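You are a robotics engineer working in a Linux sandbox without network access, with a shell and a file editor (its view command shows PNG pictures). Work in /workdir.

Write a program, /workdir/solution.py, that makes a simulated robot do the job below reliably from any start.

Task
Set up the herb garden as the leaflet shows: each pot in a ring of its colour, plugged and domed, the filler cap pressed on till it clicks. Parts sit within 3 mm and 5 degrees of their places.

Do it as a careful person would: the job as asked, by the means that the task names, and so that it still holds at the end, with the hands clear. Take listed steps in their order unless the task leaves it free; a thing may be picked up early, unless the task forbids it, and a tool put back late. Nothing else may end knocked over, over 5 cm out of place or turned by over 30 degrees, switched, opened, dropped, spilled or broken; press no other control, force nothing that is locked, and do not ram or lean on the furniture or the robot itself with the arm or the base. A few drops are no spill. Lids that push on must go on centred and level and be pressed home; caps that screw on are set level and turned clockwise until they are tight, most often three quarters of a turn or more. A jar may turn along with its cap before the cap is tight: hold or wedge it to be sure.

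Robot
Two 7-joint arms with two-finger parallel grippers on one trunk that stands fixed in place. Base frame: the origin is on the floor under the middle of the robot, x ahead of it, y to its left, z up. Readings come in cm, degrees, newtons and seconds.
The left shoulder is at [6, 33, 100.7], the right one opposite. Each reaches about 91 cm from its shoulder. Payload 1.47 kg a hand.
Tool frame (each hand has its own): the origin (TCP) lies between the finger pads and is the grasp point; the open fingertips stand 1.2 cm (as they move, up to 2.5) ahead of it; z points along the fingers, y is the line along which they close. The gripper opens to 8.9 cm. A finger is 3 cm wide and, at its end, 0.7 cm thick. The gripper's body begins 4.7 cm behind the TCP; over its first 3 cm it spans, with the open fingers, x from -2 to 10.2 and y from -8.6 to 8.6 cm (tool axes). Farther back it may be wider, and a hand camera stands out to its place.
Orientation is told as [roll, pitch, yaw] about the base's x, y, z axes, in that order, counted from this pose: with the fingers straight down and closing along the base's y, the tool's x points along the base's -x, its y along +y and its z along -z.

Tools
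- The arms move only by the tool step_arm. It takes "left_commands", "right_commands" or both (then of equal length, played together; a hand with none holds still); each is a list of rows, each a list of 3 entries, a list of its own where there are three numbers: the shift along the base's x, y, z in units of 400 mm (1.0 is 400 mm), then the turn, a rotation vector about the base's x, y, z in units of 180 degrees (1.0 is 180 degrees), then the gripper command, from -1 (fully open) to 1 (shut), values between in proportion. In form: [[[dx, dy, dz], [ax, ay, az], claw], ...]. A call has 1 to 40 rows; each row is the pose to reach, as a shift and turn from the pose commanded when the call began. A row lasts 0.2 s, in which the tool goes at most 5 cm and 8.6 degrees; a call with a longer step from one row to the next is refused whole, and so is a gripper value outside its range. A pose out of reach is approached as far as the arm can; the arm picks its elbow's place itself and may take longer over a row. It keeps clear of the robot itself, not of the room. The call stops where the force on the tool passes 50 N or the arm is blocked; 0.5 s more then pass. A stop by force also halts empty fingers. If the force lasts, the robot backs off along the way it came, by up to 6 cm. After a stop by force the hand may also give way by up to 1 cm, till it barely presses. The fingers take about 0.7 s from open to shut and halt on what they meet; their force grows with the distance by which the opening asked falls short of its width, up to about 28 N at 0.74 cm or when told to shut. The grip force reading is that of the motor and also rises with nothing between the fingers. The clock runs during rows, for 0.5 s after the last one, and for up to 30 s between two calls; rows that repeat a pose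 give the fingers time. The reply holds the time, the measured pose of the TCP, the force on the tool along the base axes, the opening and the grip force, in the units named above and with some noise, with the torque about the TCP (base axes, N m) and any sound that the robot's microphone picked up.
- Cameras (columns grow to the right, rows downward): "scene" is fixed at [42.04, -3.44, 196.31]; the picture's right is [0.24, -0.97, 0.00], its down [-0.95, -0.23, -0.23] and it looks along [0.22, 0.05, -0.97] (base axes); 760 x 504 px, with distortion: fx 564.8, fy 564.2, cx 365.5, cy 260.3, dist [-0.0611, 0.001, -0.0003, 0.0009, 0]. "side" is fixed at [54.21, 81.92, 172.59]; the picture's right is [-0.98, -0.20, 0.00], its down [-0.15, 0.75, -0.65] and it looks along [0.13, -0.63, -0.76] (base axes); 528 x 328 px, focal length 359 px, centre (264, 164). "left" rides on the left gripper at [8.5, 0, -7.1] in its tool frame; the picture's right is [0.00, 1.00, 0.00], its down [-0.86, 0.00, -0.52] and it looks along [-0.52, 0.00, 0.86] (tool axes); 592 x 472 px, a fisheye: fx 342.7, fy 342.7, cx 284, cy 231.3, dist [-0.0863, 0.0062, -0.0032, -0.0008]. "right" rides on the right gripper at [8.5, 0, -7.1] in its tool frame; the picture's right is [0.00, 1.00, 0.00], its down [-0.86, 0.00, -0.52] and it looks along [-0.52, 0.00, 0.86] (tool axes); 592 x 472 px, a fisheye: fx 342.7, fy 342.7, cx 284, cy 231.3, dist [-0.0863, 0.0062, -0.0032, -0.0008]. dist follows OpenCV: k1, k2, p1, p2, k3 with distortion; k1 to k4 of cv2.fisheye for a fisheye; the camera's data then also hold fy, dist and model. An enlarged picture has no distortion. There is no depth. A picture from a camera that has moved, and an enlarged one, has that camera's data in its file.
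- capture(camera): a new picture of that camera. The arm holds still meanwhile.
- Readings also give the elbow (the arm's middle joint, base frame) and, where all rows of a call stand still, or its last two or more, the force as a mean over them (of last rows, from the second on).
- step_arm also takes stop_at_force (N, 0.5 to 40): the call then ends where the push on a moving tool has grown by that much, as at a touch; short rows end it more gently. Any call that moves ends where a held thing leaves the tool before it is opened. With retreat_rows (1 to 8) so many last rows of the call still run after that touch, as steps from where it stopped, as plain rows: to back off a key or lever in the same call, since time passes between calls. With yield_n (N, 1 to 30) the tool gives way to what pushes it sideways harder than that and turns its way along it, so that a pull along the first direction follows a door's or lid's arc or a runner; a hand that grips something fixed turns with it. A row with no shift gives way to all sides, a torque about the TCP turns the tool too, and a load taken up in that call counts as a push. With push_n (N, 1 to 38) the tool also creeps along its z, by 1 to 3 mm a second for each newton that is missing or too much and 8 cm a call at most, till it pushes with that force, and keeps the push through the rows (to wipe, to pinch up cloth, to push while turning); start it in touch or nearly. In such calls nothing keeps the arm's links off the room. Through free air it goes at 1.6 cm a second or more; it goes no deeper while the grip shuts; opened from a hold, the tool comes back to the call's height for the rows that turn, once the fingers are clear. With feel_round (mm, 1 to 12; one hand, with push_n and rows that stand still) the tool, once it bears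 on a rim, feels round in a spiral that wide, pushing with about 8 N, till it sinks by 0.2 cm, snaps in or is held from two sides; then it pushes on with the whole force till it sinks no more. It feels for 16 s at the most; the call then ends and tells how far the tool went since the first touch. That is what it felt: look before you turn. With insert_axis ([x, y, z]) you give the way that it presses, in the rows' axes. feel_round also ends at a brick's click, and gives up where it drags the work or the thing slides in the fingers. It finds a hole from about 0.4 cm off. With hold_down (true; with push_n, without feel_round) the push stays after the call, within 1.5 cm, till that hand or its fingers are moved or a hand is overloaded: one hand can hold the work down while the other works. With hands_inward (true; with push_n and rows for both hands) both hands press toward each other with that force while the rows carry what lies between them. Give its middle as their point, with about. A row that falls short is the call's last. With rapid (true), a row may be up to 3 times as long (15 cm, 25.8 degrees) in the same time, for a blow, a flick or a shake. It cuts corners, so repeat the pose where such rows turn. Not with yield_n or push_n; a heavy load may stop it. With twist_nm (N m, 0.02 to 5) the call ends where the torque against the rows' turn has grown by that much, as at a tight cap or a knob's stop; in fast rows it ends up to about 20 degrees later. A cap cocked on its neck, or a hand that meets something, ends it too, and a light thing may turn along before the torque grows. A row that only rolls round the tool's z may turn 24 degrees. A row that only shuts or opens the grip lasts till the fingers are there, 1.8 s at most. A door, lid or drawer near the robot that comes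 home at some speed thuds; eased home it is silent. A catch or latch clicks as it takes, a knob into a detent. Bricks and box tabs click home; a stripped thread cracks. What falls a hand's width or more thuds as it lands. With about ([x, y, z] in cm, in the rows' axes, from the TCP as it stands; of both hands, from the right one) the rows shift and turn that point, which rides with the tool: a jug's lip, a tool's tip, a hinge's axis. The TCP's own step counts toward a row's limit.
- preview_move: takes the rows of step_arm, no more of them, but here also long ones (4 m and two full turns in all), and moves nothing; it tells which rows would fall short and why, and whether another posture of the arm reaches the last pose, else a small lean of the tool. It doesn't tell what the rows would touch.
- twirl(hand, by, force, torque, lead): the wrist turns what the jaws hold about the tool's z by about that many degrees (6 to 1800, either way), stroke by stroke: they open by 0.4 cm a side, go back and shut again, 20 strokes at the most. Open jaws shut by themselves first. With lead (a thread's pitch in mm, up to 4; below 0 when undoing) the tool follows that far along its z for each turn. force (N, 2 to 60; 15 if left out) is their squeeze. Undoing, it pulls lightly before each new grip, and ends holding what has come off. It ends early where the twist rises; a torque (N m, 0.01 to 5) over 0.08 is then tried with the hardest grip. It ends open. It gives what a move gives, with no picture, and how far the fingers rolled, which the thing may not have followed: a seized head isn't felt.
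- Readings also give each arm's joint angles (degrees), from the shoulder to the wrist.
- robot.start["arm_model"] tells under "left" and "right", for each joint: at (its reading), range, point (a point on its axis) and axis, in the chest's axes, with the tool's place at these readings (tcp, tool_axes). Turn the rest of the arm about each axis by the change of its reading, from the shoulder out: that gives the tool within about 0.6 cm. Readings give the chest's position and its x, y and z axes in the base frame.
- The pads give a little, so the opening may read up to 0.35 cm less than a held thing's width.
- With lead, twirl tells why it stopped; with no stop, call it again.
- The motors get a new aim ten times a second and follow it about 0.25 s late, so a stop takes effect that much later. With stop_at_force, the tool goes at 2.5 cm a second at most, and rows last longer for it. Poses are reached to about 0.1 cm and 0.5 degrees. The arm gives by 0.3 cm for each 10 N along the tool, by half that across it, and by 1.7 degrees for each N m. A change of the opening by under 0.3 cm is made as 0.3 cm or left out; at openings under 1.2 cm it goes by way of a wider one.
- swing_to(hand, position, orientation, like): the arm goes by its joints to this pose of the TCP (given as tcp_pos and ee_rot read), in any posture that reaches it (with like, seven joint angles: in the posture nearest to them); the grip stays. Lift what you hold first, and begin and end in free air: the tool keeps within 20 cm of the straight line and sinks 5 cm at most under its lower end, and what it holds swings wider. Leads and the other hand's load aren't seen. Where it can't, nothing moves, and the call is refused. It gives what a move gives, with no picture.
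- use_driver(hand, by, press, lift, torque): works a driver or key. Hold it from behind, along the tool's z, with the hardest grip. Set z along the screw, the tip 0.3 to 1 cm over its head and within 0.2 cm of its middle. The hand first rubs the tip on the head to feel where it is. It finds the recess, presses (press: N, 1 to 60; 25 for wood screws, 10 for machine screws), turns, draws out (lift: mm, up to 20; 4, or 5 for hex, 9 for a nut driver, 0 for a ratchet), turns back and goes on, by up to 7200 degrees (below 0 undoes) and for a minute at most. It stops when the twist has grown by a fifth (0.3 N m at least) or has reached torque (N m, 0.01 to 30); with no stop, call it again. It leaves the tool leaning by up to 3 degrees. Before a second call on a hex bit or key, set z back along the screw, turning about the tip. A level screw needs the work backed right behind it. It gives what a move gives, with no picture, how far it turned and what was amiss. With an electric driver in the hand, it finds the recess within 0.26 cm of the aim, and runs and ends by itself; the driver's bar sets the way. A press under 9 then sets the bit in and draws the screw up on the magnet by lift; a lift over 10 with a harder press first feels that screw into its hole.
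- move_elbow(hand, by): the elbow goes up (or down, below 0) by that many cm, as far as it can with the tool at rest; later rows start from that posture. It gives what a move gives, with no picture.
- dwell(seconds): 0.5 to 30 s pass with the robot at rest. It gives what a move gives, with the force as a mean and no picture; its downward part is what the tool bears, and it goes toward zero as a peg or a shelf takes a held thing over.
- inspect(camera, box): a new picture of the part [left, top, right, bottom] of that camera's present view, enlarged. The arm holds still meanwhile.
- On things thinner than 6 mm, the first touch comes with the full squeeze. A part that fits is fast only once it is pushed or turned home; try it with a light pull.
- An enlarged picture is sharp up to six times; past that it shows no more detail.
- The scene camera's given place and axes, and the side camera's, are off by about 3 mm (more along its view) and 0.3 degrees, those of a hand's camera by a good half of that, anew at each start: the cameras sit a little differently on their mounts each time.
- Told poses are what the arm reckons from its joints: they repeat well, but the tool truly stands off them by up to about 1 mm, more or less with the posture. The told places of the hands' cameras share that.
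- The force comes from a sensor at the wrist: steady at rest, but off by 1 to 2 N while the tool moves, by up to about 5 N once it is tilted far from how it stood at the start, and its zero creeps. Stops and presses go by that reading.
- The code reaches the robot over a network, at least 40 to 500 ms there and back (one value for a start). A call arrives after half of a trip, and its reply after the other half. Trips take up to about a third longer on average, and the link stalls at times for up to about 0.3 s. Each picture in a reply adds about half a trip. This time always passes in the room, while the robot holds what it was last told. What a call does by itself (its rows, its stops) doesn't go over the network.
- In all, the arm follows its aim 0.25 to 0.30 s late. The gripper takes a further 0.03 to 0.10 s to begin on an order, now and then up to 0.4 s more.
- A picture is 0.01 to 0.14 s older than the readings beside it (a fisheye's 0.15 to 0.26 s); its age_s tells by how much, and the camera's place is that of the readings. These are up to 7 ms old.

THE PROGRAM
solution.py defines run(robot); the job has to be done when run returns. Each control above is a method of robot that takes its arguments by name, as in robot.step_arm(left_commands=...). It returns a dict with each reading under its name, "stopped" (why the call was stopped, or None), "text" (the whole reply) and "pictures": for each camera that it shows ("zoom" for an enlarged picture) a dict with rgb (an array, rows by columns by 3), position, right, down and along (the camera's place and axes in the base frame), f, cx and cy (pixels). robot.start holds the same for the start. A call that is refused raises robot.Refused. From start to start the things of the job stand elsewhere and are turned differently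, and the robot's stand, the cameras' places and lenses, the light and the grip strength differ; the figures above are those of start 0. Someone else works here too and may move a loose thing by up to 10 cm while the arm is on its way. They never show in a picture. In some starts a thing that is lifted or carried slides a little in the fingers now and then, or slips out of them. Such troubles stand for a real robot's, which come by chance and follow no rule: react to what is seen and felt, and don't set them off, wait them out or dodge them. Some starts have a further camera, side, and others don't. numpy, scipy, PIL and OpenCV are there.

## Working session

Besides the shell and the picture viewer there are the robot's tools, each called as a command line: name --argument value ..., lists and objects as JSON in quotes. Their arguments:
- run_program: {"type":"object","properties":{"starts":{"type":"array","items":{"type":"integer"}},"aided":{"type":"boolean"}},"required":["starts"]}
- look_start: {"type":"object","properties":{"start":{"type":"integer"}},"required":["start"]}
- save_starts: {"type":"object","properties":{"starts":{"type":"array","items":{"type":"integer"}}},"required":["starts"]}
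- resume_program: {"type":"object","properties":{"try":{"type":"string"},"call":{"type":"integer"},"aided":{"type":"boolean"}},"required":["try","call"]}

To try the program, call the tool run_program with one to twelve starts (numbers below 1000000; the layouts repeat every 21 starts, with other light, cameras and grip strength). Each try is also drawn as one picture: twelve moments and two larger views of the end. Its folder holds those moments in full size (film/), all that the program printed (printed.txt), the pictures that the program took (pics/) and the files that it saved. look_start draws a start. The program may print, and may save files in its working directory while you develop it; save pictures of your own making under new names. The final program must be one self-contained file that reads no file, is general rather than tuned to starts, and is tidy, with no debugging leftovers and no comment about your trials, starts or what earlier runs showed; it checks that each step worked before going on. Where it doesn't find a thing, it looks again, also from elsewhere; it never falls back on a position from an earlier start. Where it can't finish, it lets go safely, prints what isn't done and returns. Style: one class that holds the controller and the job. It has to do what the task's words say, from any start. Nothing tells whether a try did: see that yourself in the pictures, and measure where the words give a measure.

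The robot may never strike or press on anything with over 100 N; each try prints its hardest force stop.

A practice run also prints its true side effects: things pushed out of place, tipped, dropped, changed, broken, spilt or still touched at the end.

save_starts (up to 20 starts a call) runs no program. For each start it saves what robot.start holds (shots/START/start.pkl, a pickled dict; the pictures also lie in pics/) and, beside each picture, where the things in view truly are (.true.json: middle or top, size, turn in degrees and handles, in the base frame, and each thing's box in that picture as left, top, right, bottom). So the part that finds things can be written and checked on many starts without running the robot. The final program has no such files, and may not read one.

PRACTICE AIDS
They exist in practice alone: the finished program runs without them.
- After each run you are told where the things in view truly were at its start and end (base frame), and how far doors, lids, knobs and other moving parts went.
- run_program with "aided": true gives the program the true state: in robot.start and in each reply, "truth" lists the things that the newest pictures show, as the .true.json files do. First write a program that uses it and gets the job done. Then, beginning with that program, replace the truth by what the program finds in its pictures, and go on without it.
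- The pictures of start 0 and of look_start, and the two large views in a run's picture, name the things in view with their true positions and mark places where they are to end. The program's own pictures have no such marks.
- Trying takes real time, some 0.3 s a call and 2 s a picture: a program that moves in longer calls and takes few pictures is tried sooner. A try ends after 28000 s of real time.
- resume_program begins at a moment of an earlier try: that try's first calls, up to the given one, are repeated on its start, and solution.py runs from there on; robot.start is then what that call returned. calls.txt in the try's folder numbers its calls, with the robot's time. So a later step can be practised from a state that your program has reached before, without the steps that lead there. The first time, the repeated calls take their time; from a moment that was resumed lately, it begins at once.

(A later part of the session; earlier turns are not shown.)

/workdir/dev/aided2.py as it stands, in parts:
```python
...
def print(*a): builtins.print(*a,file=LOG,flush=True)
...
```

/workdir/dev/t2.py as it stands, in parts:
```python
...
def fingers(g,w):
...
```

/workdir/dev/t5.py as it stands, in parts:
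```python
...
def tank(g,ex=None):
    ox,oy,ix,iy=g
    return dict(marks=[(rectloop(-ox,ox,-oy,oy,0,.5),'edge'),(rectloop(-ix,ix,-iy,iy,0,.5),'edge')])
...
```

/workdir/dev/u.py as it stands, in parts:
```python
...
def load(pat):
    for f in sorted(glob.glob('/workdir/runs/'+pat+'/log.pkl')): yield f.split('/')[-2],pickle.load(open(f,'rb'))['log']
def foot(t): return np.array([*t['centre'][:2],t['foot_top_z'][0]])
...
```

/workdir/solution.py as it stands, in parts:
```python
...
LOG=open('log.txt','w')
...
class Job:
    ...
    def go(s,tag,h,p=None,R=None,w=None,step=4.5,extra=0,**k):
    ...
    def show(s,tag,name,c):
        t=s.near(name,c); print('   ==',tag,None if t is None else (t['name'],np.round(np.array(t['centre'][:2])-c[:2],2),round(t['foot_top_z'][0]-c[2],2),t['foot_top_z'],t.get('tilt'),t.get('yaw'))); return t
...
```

View /workdir/v/a.png

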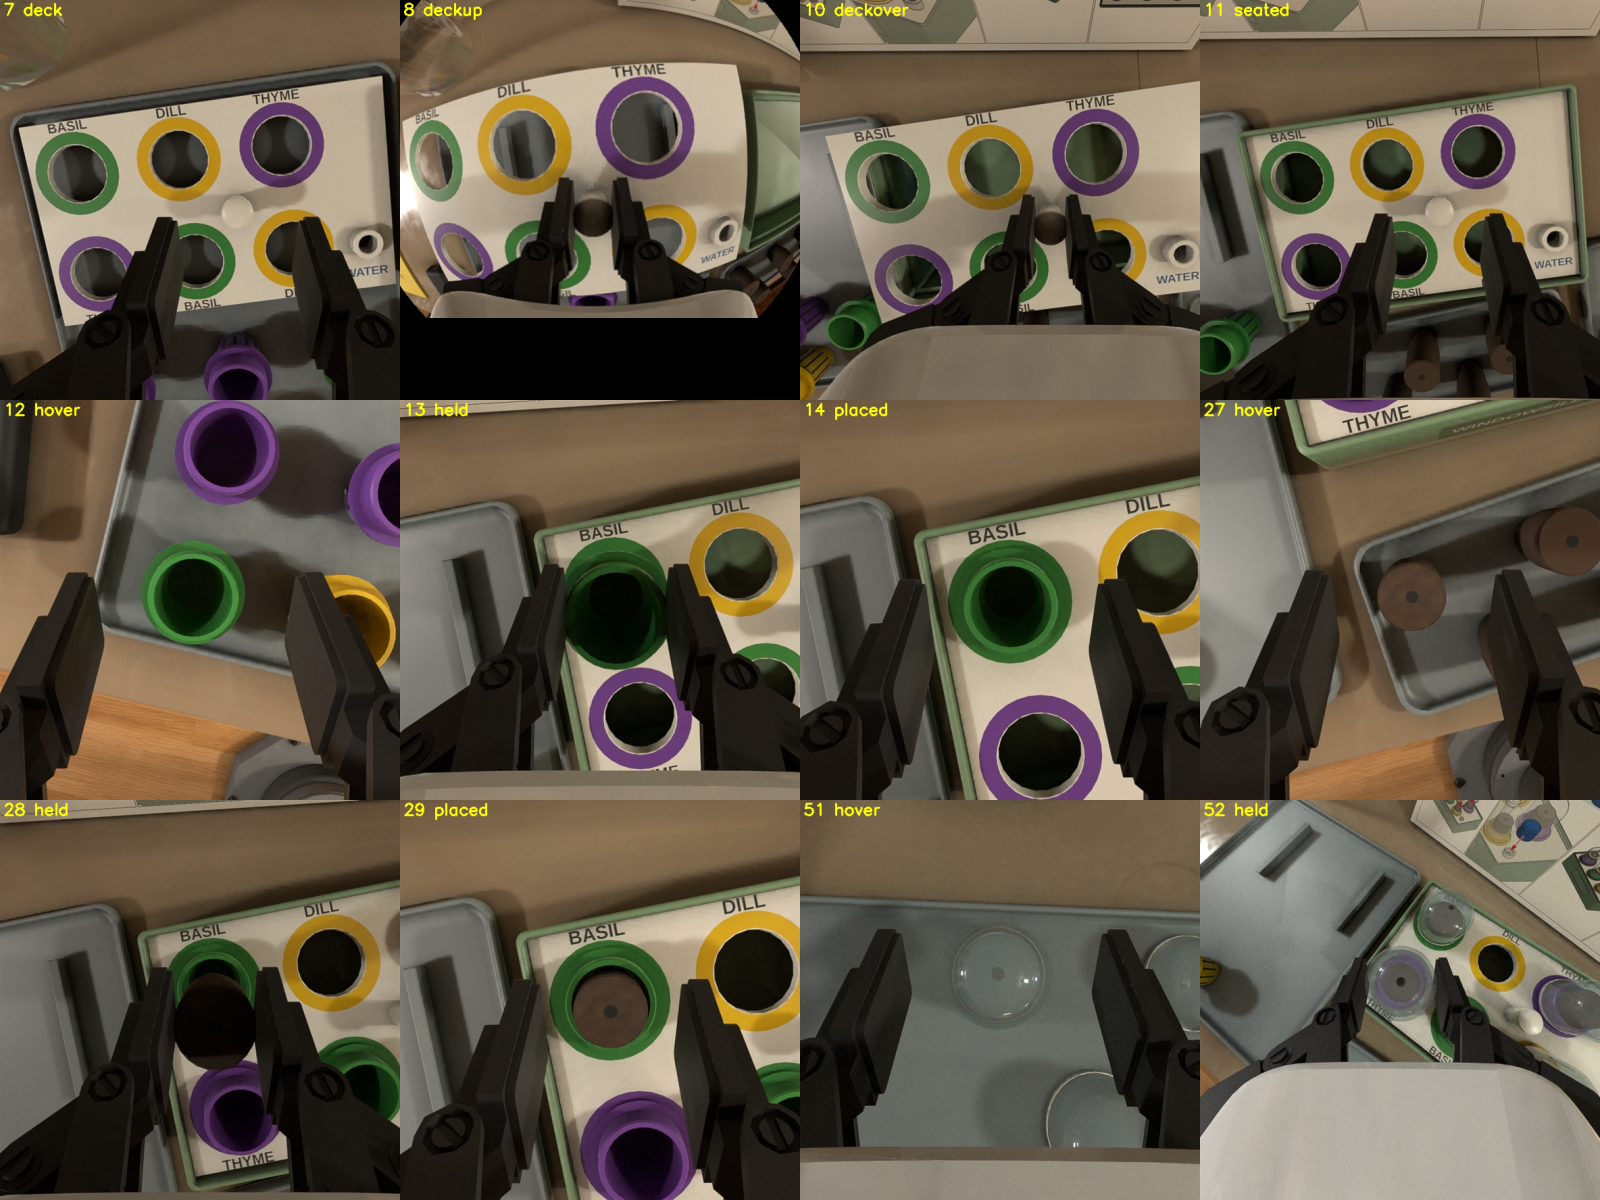

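```bash
cd /workdir && grep -l ODD runs/009*/log.txt; f=$(grep -l ODD runs/009*/log.txt | head -1); grep -B14 -A8 ODD $f | cut -c1-210; echo; sed -n 30,62p runs/009_start0/log.txt | cut -c1-200; python3 - <<'E'
import pickle,glob,numpy as np
st=pickle.load(open('shots/1/start.pkl','rb')); print(st.keys()); print(st['arm_model']['left']['range'],st['arm_model']['right']['range'])
print({tuple(np.round(pickle.load(open(f,'rb'))['chest position'],1)) for f in glob.glob('shots/*/start.pkl')})
E
```

```text
runs/009_start7/log.txt
PLAN pot [63.8 38.3 76.4] [72.2 17.4 78.2] ('left', 25, 0.3) 0.46 [[-14.76, 0.71], [-3.26, 0.71]]
to^ l [72.03  2.42 96.  ] err [-0.08  0.09  0.  ] [-0.  -0.  -0.1] w 4.93 0.1 F [-0.3, 0.2, -0.5] [ 24  33   4  83 -22  38  36] t 130.2  
to> l [63.79 38.3  96.  ] err [-0.06  0.03 -0.01] [-0.1  0.  -0.5] w 5.92 0.1 F [-0.4, 0.2, -0.3] [-16   7   9 118  16  33 -34] t 132.9  
tov l [63.79 38.3  88.29] err [-0.07  0.04 -0.08] [ 0.   0.1 -0.4] w 5.92 0.1 F [-0.5, 0.2, 0.0] [-16  15  10 122  19  21 -38] t 134.5  
   == hover ('purple net pot', array([0., 0.]), np.float64(0.0), [76.4, 80.7], 0, -86.0)
pre l [63.79 38.3  85.29] err [ 0.    0.02 -0.  ] [ 0.   0.  -0.4] w 5.92 0.1 F [-0.4, 0.2, -0.3] [-17  18  11 123  20  17 -40] t 136.2  
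down l [63.79 38.3  82.29] err [-0.07  0.06  0.02] [ 0.   0.  -0.4] w 5.92 0.1 F [-0.6, 0.1, -0.1] [-18  22  12 124  21  12 -42] t 138.4  
grip l [63.79 38.3  82.29] err [-0.11  0.07 -0.03] [ 0.   0.1 -0.3] w 4.17 8.2 F [-0.4, 0.1, -0.3] [-18  22  12 124  21  12 -42] t 139.8  
lift l [63.79 38.3  85.29] err [-0.09  0.05 -0.06] [ 0.   0.1 -0.4] w 4.17 8.3 F [-0.2, 0.2, 0.0] [-17  18  11 123  20  17 -40] t 141.1  
      rel [-0.02  0.02  0.03] 0 [63.8 38.3 79.4]
   == lifted ([63.8, 38.3, 81.5], [79.4, 83.7], 0)
carry^ l [63.79 38.3  91.19] err [-0.07  0.03 -0.  ] [ 0.1 -0.1 -0.3] w 3.81 0.2 F [-0.3, -0.1, -0.2] [-16  12   9 121  17  25 -36] t 142.7 stopped in row 2 (left hand): the held thing left the tool; the comman
   SOUND {'heard': 'thud'} : [0.0, 0.02, 100.69] | chest axes: [[1.0, 0.0, 0.0], [0.0, 1.0, 0.0], [0.0, 0.0, 1.0]] | heard: thud | stopped in row 2 (left hand): the held thing left the tool; the commanded pose 
      rel [ 5.84 10.64 -9.83] 96 [69.7 48.9 75.5]
!!! ODD stopped in row 2 (left hand): the held thing left the tool; the commanded pose is now the measured one
dwell l [63.72 38.33 91.19] err [ 0.    0.   -0.01] [0. 0. 0.] w 3.81 0.1 F [-0.6, -0.3, 0.0] [-16  12   9 121  17  25 -36] t 145.6  
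      rel [10.04 13.04 -9.32] 17 [73.9 51.3 76. ]
up l [63.72 38.33 97.19] err [-0.03  0.01 -0.02] [0. 0. 0.] w 8.89 0.1 F [-0.1, -0.1, 0.0] [-16   6   8 117  15  34 -33] t 147.6  
up l [ 59.72  38.33 102.  ] err [-0.04  0.06 -0.02] [-0.  -0.   0.1] w 8.89 0.1 F [-0.1, -0.3, -0.3] [-16  -4   8 121  16  41 -34] t 149.6  
swing l [ 34.  62. 108.] err [-0.11  0.02  0.05] [ 0.1 -0.2  0.1] w 8.89 0.0 F [-0.1, -0.1, -0.3] [-46 -38   0 143   0  45   0] t 151.5  
LOST [('purple net pot', [73.9, 51.3, 78.9], 17), ('purple net pot', [80.0, 2.3, 80.3], 0)]
PLAN pot [64.  31.3 76.4] [72.2  9.9 78.2] ('left', 30, 0.3) 0.46 [[-21.68, 0.8], [0.76, 0.77]]
to> l [63.8  31.38 96.  ] err [-0.07  0.13  0.09] [ 0.2 -0.1  0.1] w 5.88 0.1 F [-0.4, -0.1, -0.1] [ -7   5   7 122  23  26 -41] t 156.2  

PLAN pot [63.  47.  76.4] [85.1 17.4 78.2] ('left', 30, 0.3) 0.09 [[13.8, 2.77], [-11.16, 0.69]]
to^ l [80.75  6.31 96.  ] err [-0.02  0.03 -0.36] [ 0.   0.1 -0.1] w 4.05 0.0 F [0.6, 0.1, -1.3] [ 18  62  11  33 -17  64  17] t 41.0  
to> l [62.79 46.95 96.  ] err [ 0.1  -0.15  0.  ] [ 0.  -0.  -0.1] w 5.92 0.1 F [0.1, -0.1, -0.1] [-18   6   4 124  -1  21   1] t 44.6  
tov l [62.79 46.95 88.31] err [ 0.03 -0.05  0.03] [ 0.  -0.  -0.1] w 5.92 0.0 F [0.1, -0.2, 0.1] [-17  14   3 127  -3   9   2] t 46.6  
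   == hover ('green net pot', array([0., 0.]), np.float64(0.0), [76.4, 80.7], 0, -90.0)
pre l [62.79 46.95 85.31] err [ 0.05 -0.02  0.02] [ 0.  -0.  -0.1] w 5.92 0.1 F [0.3, -0.3, 0.0] [-16  18   2 128  -4   4   3] t 47.8  
down l [62.79 46.95 82.31] err [ 0.02  0.07 -0.01] [ 0.  -0.  -0.1] w 5.92 0.1 F [0.3, -0.2, 0.0] [-16  22   1 128  -4   0   3] t 49.6  
grip l [62.79 46.95 82.31] err [ 0.02 -0.01  0.02] [ 0.  -0.  -0.1] w 4.12 10.1 F [0.2, -0.2, 0.2] [-15  22   1 128  -4   0   3] t 50.9  
lift l [62.79 46.95 85.31] err [-0.06  0.04 -0.03] [-0.   0.1  0. ] w 4.12 10.0 F [0.1, -0.3, 0.0] [-16  18   2 128  -3   4   2] t 51.9  
      rel [-0.01 -0.05  0.05] 0 [62.9 47.  79.4]
   == lifted ([62.9, 47.0, 81.5], [79.4, 83.7], 0)
carry^ l [62.79 46.95 91.21] err [-0.04 -0.05  0.02] [-0.   0.1 -0.1] w 4.12 9.7 F [0.1, -0.4, 0.3] [-17  10   4 126  -2  13   1] t 53.0  
      rel [-0.03  0.04  0.  ] 0 [62.9 47.  85.3]
carry> l [84.89 17.44 91.21] err [0.05 0.04 0.  ] [ 0.2 -0.   0.1] w 4.12 10.2 F [0.6, -0.1, 0.2] [  5  54  11  57 -13  40   6] t 55.5  
      rel [-0.04  0.03  0.02] 0 [85.1 17.5 85.3]
carryv l [84.89 17.44 88.11] err [-0.02 -0.04  0.03] [ 0.1 -0.   0. ] w 4.12 9.8 F [0.5, 0.0, 0.1] [  5  56  10  59 -13  36   6] t 56.7  
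      rel [ 0.03  0.02 -0.01] 0 [85.1 17.4 82.2]
   == held ('green net pot', array([0.03, 0.02]), np.float64(-0.01), [82.2, 86.6], 0, -115.0)
in l [84.89 17.44 83.71] err [ 0.06 -0.    0.42] [ 0.1 -0.   0.1] w 4.12 10.1 F [0.3, -0.2, 0.5] [  6  59  10  60 -13  32   7] t 60.3 stopped in row 12 (left hand): the force on the tool changed by as
      rel [-0.05 -0.02 -0.  ] 0 [85.1 17.4 78.2]
   == stop dz 0.02
open l [84.95 17.44 84.13] err [-0.01  0.   -0.01] [ 0.   0.1 -0. ] w 4.95 0.1 F [0.3, -0.3, -0.1] [  6  59  10  60 -13  32   7] t 61.3  
away l [84.95 17.44 90.13] err [-0.1  -0.02 -0.02] [0. 0. 0.] w 4.95 0.1 F [0.2, 0.0, 0.1] [  5  55  10  58 -12  38   6] t 62.8  
   == placed ('green net pot', array([-0.,  0.]), np.float64(0.0), [78.2, 82.5], 0, -115.0)
PLAN pot [70.2 47.  76.4] [85.1  2.4 78.2] ('left', 40, 0.3) 0.36 [[12.3, 2.27], [-11.15, 0.8]]
to^ l [84.95 17.44 96.  ] err [-0.04  0.01  0.  ] [-0.1  0.1 -0. ] w 4.95 0.0 F [0.2, 0.1, -0.1] [  6  53  11  52 -11  46   5] t 64.2  
to> l [69.58 46.87 96.  ] err [-0.14 -0.06 -0.01] [-0.2 -0.1 -0.6] w 5.85 0.0 F [0.1, -0.6, -0.2] [-19  16   6 117  -4   7   2] t 66.4  
tov l [69.58 46.87 88.29] err [-0.11 -0.03 -0.04] [-0.2 -0.  -0.1] w 5.85 0.1 F [-0.1, -0.1, -0.1] [-15  24   1 120  -7  -4   6] t 67.8  
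   == hover ('purple net pot', array([0., 0.]), np.float64(0.0), [76.4, 80.7], 0, -90.0)
pre l [69.58 46.87 85.29] err [-0.03  0.02  0.01] [-0.2 -0.1 -0.1] w 5.85 0.1 F [0.0, -0.2, -0.2] [-14  28   0 119  -7  -8   6] t 69.0  
down l [69.58 46.87 82.29] err [-0.07  0.07 -0.03] [-0.1 -0.  -0. ] w 5.88 0.0 F [0.1, 0.0, 0.0] [-13  32  -1 119  -6 -11   6] t 71.0  
grip l [69.58 46.87 82.29] err [-0.06  0.06  0.01] [-0.2 -0.  -0.1] w 4.12 10.6 F [0.0, 0.0, 0.0] [-13  32  -1 119  -6 -11   6] t 72.8  
lift l [69.58 46.87 85.29] err [-0.02  0.04  0.  ] [-0.2 -0.  -0.1] w 4.12 10.3 F [-0.1, -0.2, -0.6] [-14  28   0 119  -7  -8   6] t 73.8  
dict_keys(['stopped', 'text', 'clock', 'left_tcp_pos', 'left_ee_rot', 'left_wrist_force', 'left_wrist_torque', 'left_width', 'left_grip_force', 'left_joint angles', 'left_elbow', 'right_tcp_pos', 'right_ee_rot', 'right_wrist_force', 'right_wrist_torque', 'right_width', 'right_grip_force', 'right_joint angles', 'right_elbow', 'chest position', 'chest axes', 'pictures', 'arm_model'])
[[-175.0, 175.0], [-116.0, 118.0], [-175.0, 175.0], [-3.0, 181.0], [-175.0, 175.0], [-95.0, 178.0], [-175.0, 175.0]] [[-175.0, 175.0], [-116.0, 118.0], [-175.0, 175.0], [-3.0, 181.0], [-175.0, 175.0], [-95.0, 178.0], [-175.0, 175.0]]
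{(np.float64(-0.0), np.float64(-0.0), np.float64(100.7))}
```

```bash
cd /workdir && df -h . | tail -1; du -sh runs; ls runs/009_start0/pics | head -20; head -c 900 runs/009_start0/calls.txt; cat runs/009_start0/pics/$(ls runs/009_start0/pics | grep json | sed -n 9p) | head -c 700; nproc; free -g | head -2
```

```text
/dev/vda        252G  2.9G   79G   4% /
1.3G	runs
000_left.json
000_left.png
000_right.json
000_right.png
000_scene.json
000_scene.png
000_side.json
000_side.png
003_zoom.json
003_zoom.png
007_zoom.json
007_zoom.png
008_scene.json
008_scene.png
009_zoom.json
009_zoom.png
010_zoom.json
010_zoom.png
011_zoom.json
011_zoom.png
1 3.5 s swing_to
2 4.6 s step_arm
3 4.7 s inspect
4 8.4 s swing_to
5 9.4 s step_arm
6 9.6 s inspect
7 9.8 s capture
8 10.0 s inspect
9 10.2 s inspect
10 10.4 s inspect
11 10.6 s inspect
12 14.7 s step_arm
13 16.8 s step_arm
14 16.9 s inspect
15 18.2 s step_arm
16 20.0 s step_arm
17 21.8 s step_arm
18 23.9 s step_arm
19 24.0 s capture
20 27.1 s step_arm
21 27.3 s capture
22 27.4 s inspect
23 28.5 s step_arm
24 29.8 s step_arm
25 31.6 s step_arm
26 33.5 s step_arm
27 35.2 s step_arm
28 37.1 s step_arm
29 39.9 s step_arm
30 40.0 s inspect
31 41.0 s step_arm
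32 44.6 s step_arm
33 46.6 s step_arm
34 46.8 s inspect
35 47.8 s step_arm
36 49.6 s step_arm
37 50.9 s step_arm
38 51.9 s step_arm
39 53.0 s step_arm
40 55.5 s step_arm
41 56.7 s step_arm
42 56.8 s inspect
43 60.3 s step_arm
44 61.3 s step_arm
45 62.8 s step_arm
46 62.9 s inspect
47 64.2 s step_arm
48 66.4 s step_arm
49 67.8 s step_arm
{"position": [42.04, -3.44, 196.31], "right": [0.237, -0.9715, 0.0], "down": [-0.9457, -0.2307, -0.2291], "along": [0.2225, 0.0543, -0.9734], "f": 1879.2, "cx": 9.1, "cy": 101.4, "age_s": 0.095}2
               total        used        free      shared  buff/cache   available
Mem:               3           0           3           0           0           3
```

```bash
cd /workdir && cat > dev/sol.py <<'EOF'
"""Sets up the herb garden: deck, pots, plugs, domes and filler cap, in the leaflet's order.

The fixed camera tells roughly where things are. A hand's camera then measures each thing just before it is
taken, once more in the fingers, and after it is let go. Lengths are in cm, angles in degrees, forces in N.
"""
from types import SimpleNamespace as Record

import cv2
import numpy as np
from scipy.spatial.transform import Rotation

UP = np.array([0.0, 0.0, 1.0])
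LEVEL = np.eye(3)


# ---------------------------------------------------------------- geometry

def turn(vector):
    """Rotation matrix of a rotation vector."""
    return Rotation.from_rotvec(vector, degrees=True).as_matrix()


def turn_between(start, end):
    """Rotation vector that takes one set of axes to another."""
    return Rotation.from_matrix(end @ start.T).as_rotvec(degrees=True)


def heading(azimuth):
    return np.array([np.cos(np.radians(azimuth)), np.sin(np.radians(azimuth)), 0.0])


def angle_of(cosine):
    return np.degrees(np.arccos(np.clip(cosine, -1, 1)))


def lean_of(frame):
    return angle_of(frame.axes[2, 2])


def leaning(azimuth, lean):
    """Axes of a thing whose top leans toward the azimuth."""
    return turn(azimuth * UP) @ turn([0, lean, 0])


def apart(a, b):
    """Distance of two places as seen from above."""
    return float(np.hypot(a[0] - b[0], a[1] - b[1]))


def pose(place, axes=LEVEL):
    """A frame: its origin and a matrix whose columns are its axes."""
    return Record(place=np.array(place, float), axes=axes)


def placed(frame, points):
    """Points given in a frame, as they lie outside it."""
    return frame.place + np.asarray(points, float) @ frame.axes.T


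def nested(frame, inner):
    return pose(placed(frame, inner.place), frame.axes @ inner.axes)


def inverse(frame):
    return pose(-frame.place @ frame.axes, frame.axes.T)


def raised(frame, height):
    return pose(frame.place + height * UP, frame.axes)


def circle(radius, height, at=(0.0, 0.0), count=40):
    a = np.arange(count) * 2 * np.pi / count
    return np.c_[at[0] + radius * np.cos(a), at[1] + radius * np.sin(a), np.full(count, height)]


def lathe(*profile):
    """Points of a convex body of revolution, from (radius, height) pairs."""
    return np.vstack([circle(radius, height) for radius, height in profile])


def lattice(xs, ys, zs):
    return np.stack(np.meshgrid(xs, ys, zs, indexing="ij"), -1).reshape(-1, 3).astype(float)


def block(xs, ys, zs, step):
    """Points that fill a box, at most a step apart."""
    return lattice(*(np.linspace(a, b, int(abs(b - a) / step) + 2) for a, b in (xs, ys, zs)))


def rectangle(xs, ys):
    """Points along the sides of a rectangle, about a centimetre apart."""
    ends = lattice(xs, ys, [0])[[0, 2, 3, 1, 0]]
    return np.vstack([np.linspace(a, b, int(np.linalg.norm(b - a)) + 2)[1:-1] for a, b in zip(ends, ends[1:])])


# ---------------------------------------------------------------- the kit

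COLOURS = {  # hue from, hue to, saturation from, saturation to
    "green": (85, 165, 0.38, 1.0), "yellow": (34, 62, 0.58, 1.0), "purple": (250, 340, 0.2, 1.0),
    "blue": (185, 240, 0.25, 1.0), "brown": (5, 38, 0.22, 0.68), "sage": (60, 130, 0.15, 0.5),
    "pale": (0, 360, 0.0, 0.45),
}
POT_COLOURS = ("green", "yellow", "purple")

TABLE_HEIGHT = 76.0
TRAY_FLOOR = 0.4
DECK_ON_RAILS = 2.2
DECK_ON_TANK = 5.0

# The deck's frame lies at the foot of its knob, x toward the back row and y away from the filler.
# The tank's frame is that of a deck that sits in it. The frame of a round part lies in the middle of its foot.
RINGS = lattice([3.9, -3.9], [11.25, 3.75, -3.75], [0])[[0, 3, 1, 4, 2, 5]]
NECK = np.array([-4.0, -9.0, 0.0])
DECK_CORNER = np.array([-7.75, -11.25, -0.6])

# A shape has convex bodies, whose outline shows; marks, which are loops of points with the kind of line that they
# show as and the side (1 above, -1 below, 0 both) that they show from; points inside its paint; and the size of
# the finest detail (grain) that a search has to heed.
SHAPES = {
    "tank": Record(bodies=[np.vstack([circle(0.5, at[2], at, 16) for at in lattice([-7.72, 7.72], [-11.22, 14.72], [0.25, -5])])],
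                   outline="green", count=120, marks=[], paint=lattice([-5, 0, 5], np.linspace(-8, 12, 5), [-0.5]),
                   colours=("sage",), grain=0.25, middle=(0, 1.75, 0), radius=15.0),
    "deck": Record(bodies=[], outline="edge", count=0,
                   marks=[(circle(3.0, 0, at), "tinted", 1) for at in RINGS] + [(rectangle([-7.73, 7.73], [-11.22, 14.72]), "edge", 1)],
                   paint=np.vstack([circle(2.6, 0, at, 6) for at in RINGS]),
                   colours=POT_COLOURS, grain=0.25, middle=(0, 1.75, 0), radius=15.0),
    "pot": Record(bodies=[lathe((1.7, 0), (2.0, 2.8)), lathe((2.585, 2.8), (2.585, 3.1)), lathe((2.12, 3.1), (2.12, 4.3))],
                  outline="edge", count=48,
                  marks=[(circle(2.12, 4.3), "edge", 1), (circle(1.83, 4.3), "edge", 1), (circle(1.7, 0), "edge", -1)],
                  paint=np.vstack([circle(1.98, 4.2, count=8), circle(2.3, 3.0, count=8)]),
                  colours=POT_COLOURS, grain=0.12, middle=(0, 0, 2.5), radius=2.6),
    "plug": Record(bodies=[lathe((1.305, 0), (1.63, 2.6), (1.63, 5.1))], outline="edge", count=56,
                   marks=[(circle(1.63, 5.1, count=24), "edge", 1), (circle(0.29, 5.1, count=16), "dark", 1),
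                          (circle(1.305, 0, count=24), "edge", -1)],
                   paint=np.vstack([circle(1.2, 4.7, count=8), circle(0.9, 0.8, count=6)]),
                   colours=("brown",), grain=0.12, middle=(0, 0, 2.6), radius=1.65),
    "dome": Record(bodies=[lathe((2.57, 0), (2.53, 3.0), (2.35, 3.6), (1.8, 4.15), (0.9, 4.5))], outline="edge", count=40,
                   marks=[(circle(2.567, 0.25, count=56), "bright", 0), (circle(0.29, 4.51, count=8), "dark", 1)],
                   paint=np.vstack([circle(1.8, 0.5, count=8), circle(1.8, 3.0, count=8)]),
                   colours=("pale",), grain=0.08, middle=(0, 0, 2.2), radius=2.6),
    "cap": Record(bodies=[lathe((1.53, 0), (1.53, 1.9))], outline="edge", count=56,
                  marks=[(circle(1.53, 1.9, count=24), "edge", 1), (circle(1.2, 0, count=24), "edge", -1)],
                  paint=np.vstack([circle(1.3, 1.6, count=8), circle(1.3, 0.3, count=8)]),
                  colours=("blue",), grain=0.12, middle=(0, 0, 1.0), radius=1.55),
}

# How a part is taken: the width and the height of the lowest point of the pads, from its top's side and from its
# foot's; how far the fingers shut past that width; and how far they may stand back from the part's axis.
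GRIPS = {
    "deck": Record(top=(2.1, 0.7), foot=None, squeeze=0.9, setbacks=(0.7,)),
    "pot": Record(top=(4.25, 3.25), foot=(3.9, 2.4), squeeze=0.45, setbacks=(0.0,)),
    "plug": Record(top=(3.26, 4.1), foot=(3.26, 3.6), squeeze=0.45, setbacks=(0.0,)),
    "dome": Record(top=(5.06, 1.3), foot=(5.1, 2.2), squeeze=0.45, setbacks=(0.2, 0.8)),
    "cap": Record(top=(3.06, 0.4), foot=(3.06, 1.4), squeeze=0.45, setbacks=(0.0, 0.5)),
}

# Height of a seated part's foot over the deck, and of the rim that it has to pass on its way there.
SEATS = {"pot": (-2.8, 0.0), "plug": (-2.45, 1.5), "dome": (0.3, 2.65), "cap": (0.1, 0.8)}


def middle_of(thing):
    return placed(thing, SHAPES[thing.kind].middle)


def surface_of(kind):
    """Points that span a thing, in its own frame."""
    return np.vstack(SHAPES[kind].bodies or [lattice([-7.75, 7.75], [-11.25, 14.75], [-0.6, 0])])


def resting(kind, floor, axes):
    """Height and axes of a part that rests on a floor."""
    return floor - (surface_of(kind) @ axes[2]).min(), axes


def upset_axes():
    """The ways in which a round part that has fallen may lie."""
    return [leaning(0, 180)] + [leaning(azimuth, lean) for lean, step in ((22, 60), (76, 15), (90, 15))
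                                for azimuth in range(0, 360, step)]


# ---------------------------------------------------------------- seeing

def project(pic, points):
    """Pixels of points given in the base frame."""
    d = np.asarray(points, float) - pic["position"]
    x, y, z = d @ pic["right"], d @ pic["down"], d @ pic["along"]
    k = pic.get("dist")
    if k is not None and pic["model"] == "fisheye":
        r = np.hypot(x, y) + 1e-9
        t = np.minimum(np.arctan2(r, z), 1.45)
        s = t * (1 + k[0] * t**2 + k[1] * t**4 + k[2] * t**6 + k[3] * t**8) / r
        u, v = x * s, y * s
    else:
        u, v = x / np.maximum(z, 0.1), y / np.maximum(z, 0.1)
        if k is not None:
            q = np.minimum(u * u + v * v, 2.0)
            s = 1 + k[0] * q + k[1] * q**2 + k[4] * q**3
            u, v = (u * s + 2 * k[2] * u * v + k[3] * (q + 2 * u * u),
                    v * s + 2 * k[3] * u * v + k[2] * (q + 2 * v * v))
    return np.stack([pic["f"] * u + pic["cx"], pic.get("fy", pic["f"]) * v + pic["cy"]], -1)


def scale_at(pic, place):
    """Pixels to a centimetre at a place."""
    return np.linalg.norm(project(pic, place + 0.1 * pic["down"]) - project(pic, place)) * 10


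def sample(image, pixels):
    pixels = pixels.astype(np.float32)
    return cv2.remap(image, pixels[..., 0], pixels[..., 1], cv2.INTER_LINEAR)


def prepared(pic):
    """The picture with a smoothed copy and a mask of where nothing is known to block the view."""
    clear = np.zeros(pic["rgb"].shape[:2], np.float32)
    clear[4:-4, 4:-4] = 1
    return dict(pic, soft=cv2.GaussianBlur(pic["rgb"].astype(np.float32), (0, 0), 0.8), clear=clear, maps={})


def masked(pic, bodies):
    """The picture with what lies behind some convex bodies left out."""
    clear = pic["clear"].copy()
    for body in bodies:
        cv2.fillConvexPoly(clear, cv2.convexHull(np.clip(project(pic, body), -9000, 9000).astype(np.int32)), 0)
    return dict(pic, clear=clear)


def colour_mask(pic, colours):
    hue, saturation, _ = cv2.split(cv2.cvtColor(pic["soft"], cv2.COLOR_RGB2HSV))
    return np.any([(hue >= a) & (hue <= b) & (saturation >= c) & (saturation <= d)
                   for a, b, c, d in (COLOURS[name] for name in colours)], 0).astype(np.float32)


def colour_share(pics, points, colour):
    """The share of the visible ones of some points that show in a colour."""
    clear = np.array([sample(pic["clear"], project(pic, points)[None]) for pic in pics])
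    painted = np.array([sample(colour_mask(pic, [colour]), project(pic, points)[None]) for pic in pics])
    return float((painted * clear).sum() / max(clear.sum(), 1))


def contour(pic, shape, frame):
    """Points of a shape (in its own frame) that show as lines, their normals in the picture, and their kinds."""
    points, normals, kinds, hulls = [np.zeros((0, 3))], [np.zeros((0, 2))], [], []
    for body in shape.bodies:
        pixels = project(pic, placed(frame, body))
        order = cv2.convexHull(pixels.astype(np.float32), returnPoints=False)[:, 0]
        hulls.append((body[order], pixels[order], np.roll(pixels[order], -1, 0) - pixels[order]))
    for i, (ring, _, sides) in enumerate(hulls):
        length = np.linalg.norm(sides, axis=1) + 1e-9
        ends = np.cumsum(length)
        at = (np.arange(shape.count) + 0.5) * ends[-1] / shape.count
        j = np.searchsorted(ends, at)
        share = ((at - ends[j]) / length[j] + 1)[:, None]
        own = ring[j] * (1 - share) + np.roll(ring, -1, 0)[j] * share
        pixels = project(pic, placed(frame, own))
        free = np.ones(shape.count, bool)
        for _, cover, edges in hulls[:i] + hulls[i + 1:]:
            free &= ((pixels[:, None] - cover) * edges[:, ::-1] * [1, -1]).sum(2).max(1) > 0
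        points.append(own[free])
        normals.append((sides[j, ::-1] * [1, -1] / length[j, None])[free])
        kinds += [shape.outline] * free.sum()
    for loop, kind, side in shape.marks:
        view = placed(inverse(frame), pic["position"]) - loop.mean(0)
        if side == 0 or side * view[2] > 0.3 * np.linalg.norm(view):
            pixels = project(pic, placed(frame, loop))
            along = np.roll(pixels, -1, 0) - np.roll(pixels, 1, 0)
            normal = along[:, ::-1] * [1, -1] / (np.linalg.norm(along, axis=1)[:, None] + 1e-9)
            points.append(loop)
            normals.append(normal * np.sign((normal * (pixels - pixels.mean(0))).sum()))
            kinds += [kind] * len(loop)
    return np.vstack(points), np.vstack(normals), np.array(kinds)


def line_maps(pic, shrink):
    """How clearly the shrunk picture shows an edge (maps 0 to 7) or a bright line (8 to 15) in eight directions."""
    if shrink not in pic["maps"]:
        image = cv2.resize(pic["rgb"].astype(np.float32), None, fx=shrink, fy=shrink, interpolation=cv2.INTER_AREA)
        image = cv2.GaussianBlur(image, (0, 0), 0.7)
        grey = image.mean(2)
        level = cv2.blur(grey, (9, 9)) + 25
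        tint = image - 0.65 * grey[..., None]
        dx, dy = (cv2.Sobel(tint, -1, i, 1 - i) / 8 for i in (1, 0))
        ways = [(np.cos(a), np.sin(a)) for a in np.arange(8) * np.pi / 8]
        edges = np.array([np.linalg.norm(dx * c + dy * s, axis=2) for c, s in ways]) / level
        pixels = np.dstack(np.meshgrid(np.arange(grey.shape[1]), np.arange(grey.shape[0])))
        ridges = np.array([grey - np.maximum(sample(grey, pixels + way), sample(grey, pixels - way))
                           for way in 2 * np.array(ways)]) / level
        maps = []
        for lines in (edges, ridges):
            floor = np.percentile(np.abs(lines), 40) + 0.001
            clean = np.maximum(lines - np.maximum(np.roll(lines, 4, 0), 0), 0)**2
            maps += [cv2.dilate(m, np.ones((2, 2), np.uint8)) for m in clean / (clean + (2.5 * floor)**2)]
        pic["maps"][shrink] = np.array(maps, np.float32)
    return pic["maps"][shrink]


def search(pic, shape, colours, centre, half, stances):
    """Try a shape with its middle anywhere within half of a centre, in some stances (a height and axes each).

    Gives the promising frames with their scores, the best first."""
    shrink = min(1.0, round(1 / (shape.grain * scale_at(pic, centre)), 2))
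    maps = line_maps(pic, shrink)
    size = maps.shape[:0:-1]
    clear, paint = (cv2.resize(m, size, interpolation=cv2.INTER_AREA) for m in (pic["clear"], colour_mask(pic, colours)))
    maps = np.concatenate([maps * clear + 0.3 * (1 - clear), [paint * clear + 0.4 * (1 - clear)]])

    def read(points, layers, shifts):
        at, ahead, aside = (((project(pic, points + way) + 0.5) * shrink).astype(np.float32) for way in np.eye(3, k=-1))
        u, v = (np.clip((at[:, i] + shifts @ np.array([ahead - at, aside - at])[..., i]).astype(np.int32), 0, size[i] - 1)
                for i in (0, 1))
        return maps[layers, v, u].mean(1)

    cells = int(np.ceil(2 * half / min(25.0, np.linalg.norm(centre - pic["position"]) / 2.5)))
    middles = (np.arange(cells) + 0.5) * 2 * half / cells - half
    steps = np.arange(-half / cells, half / cells, 1.3 * shape.grain)
    grid = lattice(steps, steps, [0])[:, :2].astype(np.float32)
    tries = []
    for middle in centre + lattice(middles, middles, [0]):
        for height, axes in stances:
            frame = pose([*(middle - axes @ shape.middle)[:2], height], axes)
            own, normals, kinds = contour(pic, shape, frame)
            shifts = grid[read(placed(frame, shape.paint[::5]), 16, grid) > 0.3]
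            if len(own) < 10 or not len(shifts):
                continue
            lines = placed(frame, own)
            layers = np.round(np.arctan2(normals[:, 1], normals[:, 0]) * 8 / np.pi).astype(int) % 8 + 8 * (kinds == "bright")
            painted = read(placed(frame, shape.paint), 16, shifts)
            keep = np.argsort(-read(lines[::5], layers[::5], shifts) * painted)[:len(grid) // 25 + 30]
            shifts = shifts[keep]
            score = read(lines, layers, shifts) * painted[keep]
            while score.max() > 0.3:
                best = score.argmax()
                tries.append(Record(place=frame.place + [*shifts[best], 0], axes=axes, score=float(score[best])))
                score[np.linalg.norm(shifts - shifts[best], axis=1) < 2] = 0
    return sorted(tries, key=lambda frame: -frame.score)


def find_lines(pic, pixels, normals, kinds, scale, reach):
    """How far (cm) along each normal the picture shows the wanted kind of line, and how clearly."""
    step = max(0.6, scale * 0.012)
    span = max(1, round(max(1.0, scale * 0.03) / step))
    half = int(reach * scale / step) + 2 * span + 2
    offsets = np.arange(-half, half + 1) * step
    sideways = max(1.0, 0.05 * scale) * normals[:, None, ::-1] * [1, -1]
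    path = pixels[:, None] + offsets[:, None] * normals[:, None]
    colour = sum(sample(pic["soft"], path + i * sideways) for i in (-1, 0, 1)) / 3
    grey = colour.mean(2)
    chroma = np.linalg.norm(colour - grey[..., None], axis=2)

    def rise(values):
        return np.roll(values, -span, 1) - np.roll(values, span, 1)

    responses = {
        "edge": np.linalg.norm(rise(colour - 0.65 * grey[..., None]), axis=2),
        "dark": 0.6 * rise(grey),
        "tinted": -rise(chroma),
        "green": -rise(colour[..., 1] - colour[..., 0]),
        "bright": grey - np.maximum(np.roll(grey, 2 * span, 1), np.roll(grey, -2 * span, 1)),
    }
    strength = sum(response * (kinds == kind)[:, None] for kind, response in responses.items())
    strength /= grey.mean(1, keepdims=True) + 25
    near = np.abs(offsets) <= reach * scale + step
    near[:2 * span + 1] = near[-2 * span - 1:] = False
    peak = (strength >= np.roll(strength, 1, 1)) & (strength > np.roll(strength, -1, 1)) & near
    best = (np.maximum(strength, 0) * peak * np.exp(-0.6 * (offsets / (reach * scale + step))**2)).argmax(1)
    row = np.arange(len(best))
    a, b, c = (strength[row, np.clip(best + i, 0, len(offsets) - 1)] for i in (-1, 0, 1))
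    fine = np.clip(0.5 * (a - c) / np.minimum(a - 2 * b + c, -1e-9), -0.5, 0.5)
    return (offsets[best] + fine * step) / scale, np.maximum(b, 0) * peak[row, best]


def leeway(shift, rise, lean=0.0, spin=0.0, axes=LEVEL):
    """The ways in which a pose may well be off, as rows of a shift and a turn, told along the given axes."""
    sizes = np.r_[np.broadcast_to(shift, 2), rise, np.broadcast_to(lean, 2), spin]
    return (np.kron(np.eye(2), axes.T) * sizes[:, None])[sizes > 0]


def fit(pics, shape, start, freedom, reach=0.35):
    """Fit a shape to the lines of some pictures, looking for them within an ever shorter reach.

    Gives its frame, with the share (match) and the number (support) of its visible lines that were found."""
    def frame_of(values):
        change = values @ freedom
        pivot = placed(start, shape.middle)
        return pose(pivot + change[:3] + turn(change[3:]) @ (start.place - pivot), turn(change[3:]) @ start.axes)

    state = np.zeros(len(freedom))
    for reach in np.geomspace(reach, 0.1, 3 + int(4 * reach)):
        now, *nearby = (frame_of(values) for values in state + 0.01 * np.eye(len(state) + 1, len(state), k=-1))
        found = []
        for pic in pics:
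            own, normals, kinds = contour(pic, shape, now)
            pixels = project(pic, placed(now, own))
            seen = sample(pic["clear"], pixels[None])[0] > 0.99 if len(own) else np.zeros(0, bool)
            if seen.sum() >= max(10, 0.15 * len(own)):
                own, normals, kinds, pixels = own[seen], normals[seen], kinds[seen], pixels[seen]
                scale = scale_at(pic, placed(now, own.mean(0)))
                slopes = [((project(pic, placed(frame, own)) - pixels) * normals).sum(1) * 100 / scale for frame in nearby]
                found.append(np.column_stack([*find_lines(pic, pixels, normals, kinds, scale, reach),
                                              np.full(len(own), max(0.025, 0.4 / scale)), *slopes]))
        if not found:
            return Record(place=start.place, axes=start.axes, match=0.0, support=0.0)
        found = np.vstack(found)
        offset, trust, noise, slopes = found[:, 0], np.clip((found[:, 1] - 0.015) / 0.05, 0, 1), found[:, 2], found[:, 3:]
        change = np.zeros(len(state))
        for width in np.geomspace(reach, max(noise.min(), reach / 4), 5):
            weighted = slopes.T * trust / (1 + ((offset - slopes @ change) / width)**2)**2 / (4 * noise)**2
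            change = np.linalg.solve(weighted @ slopes + np.eye(len(state)), weighted @ offset - state)
        state = state + change
    hits = trust * (np.abs(offset - slopes @ change) < 2.2 * noise)
    return Record(**vars(frame_of(state)), match=float(hits.mean()), support=float(hits.sum()))


# ---------------------------------------------------------------- the robot

SHOULDERS = {"left": np.array([6.0, 33.0, 100.7]), "right": np.array([6.0, -33.0, 100.7])}
FINGERS_DOWN = np.diag([-1.0, 1.0, -1.0])
WIDEST = 8.9
CAMERA = np.array([8.5, 0.0, -7.1])
SIGHT = np.array([-0.52, 0.0, 0.854])
SPINS = [pose([0, 0, 0], turn(spin * UP)) for spin in range(0, 360, 10)]


def tool_of(readings, hand):
    return pose(readings[hand + "_tcp_pos"],
                Rotation.from_euler("xyz", readings[hand + "_ee_rot"], degrees=True).as_matrix() @ FINGERS_DOWN)


def tool_axes(azimuth, tilt):
    """Tool axes with the fingers tilted from straight down toward the azimuth, and the camera on that side."""
    return leaning(azimuth, -tilt) @ np.diag([1.0, -1.0, -1.0])


def bearing(hand, place):
    """Azimuth of a place as seen from the shoulder."""
    x, y, _ = place - SHOULDERS[hand]
    return np.degrees(np.arctan2(y, x))


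def station(hand, azimuth):
    """A tool pose close to the robot, high up and short of the table."""
    return pose(SHOULDERS[hand] + 41 * heading(azimuth) + 7 * UP, tool_axes(azimuth, 30))


def in_reach(hand, tool):
    x, y, z = placed(inverse(tool), SHOULDERS[hand])
    return np.hypot(z + 24.7, np.hypot(x, y) - 7.6) < 64.0


def strain(hand, tool):
    """How awkward a tool pose is for the arm; infinite if it can't work there."""
    if tool.axes[2, 2] > -0.3 or not (in_reach(hand, tool) and in_reach(hand, raised(tool, 9))):
        return np.inf
    swivel = angle_of(tool.axes[:, 1] @ heading(bearing(hand, tool.place) - 90))
    return 0.01 * swivel if swivel < 150 else np.inf


def fingertip(width):
    """How far the fingers reach past the tool's origin at an opening."""
    return np.interp(width, [3.2, 4.3, 5.2, 7.0, 8.9], [2.35, 2.3, 2.15, 1.8, 1.2])


def finger_blocks(width):
    """Boxes of points round the fingers and their links, in the tool's frame."""
    tip, side = fingertip(width), width / 2
    finger = [block((-1.5, 1.5), (side, side + 0.73), (tip - 3.9, tip - 0.1), 0.8),
              block((-0.8, 0.8), (side + 0.73, side + 1.3), (tip - 3.9, tip - 0.8), 0.8),
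              block((-1.0, 1.0), (side + 0.5, side + 1.9), (tip - 5.1, tip - 3.9), 1.5),
              block((-1.2, 1.2), (side + 1.9, side + 3.4), (tip - 6.5, tip - 5.3), 1.6),
              block((-1.2, 1.2), (side + 3.4, min(side + 4.8, 8.6)), (tip - 8.0, tip - 6.5), 1.6)]
    return finger + [points * [1, -1, 1] for points in finger]


def hand_points(width):
    """Points of the fingers, the gripper's body, the wrist and the camera, in the tool's frame."""
    return np.vstack(finger_blocks(width) + [block((-2.0, 2.7), (-5.2, 5.2), (-7.0, -4.7), 2.4),
                                             block((-5.9, -3.3), (-3.0, 3.0), (-12.2, -8.2), 3.0),
                                             block((6.0, 11.0), (-2.5, 2.5), (-10.0, -6.0), 3.0)])


def open_fingers(width):
    """The exact shape of the wide open fingertips, in the tool's frame."""
    arc = np.linspace(0, np.pi / 2, 4)
    half = np.array([(side * (breadth - 0.3 + 0.3 * np.sin(a)), width / 2 + depth, z)
                     for depth, tip, breadth in ((0, 1.12, 1.446), (0.233, 1.229, 1.565), (0.726, 1.229, 1.565))
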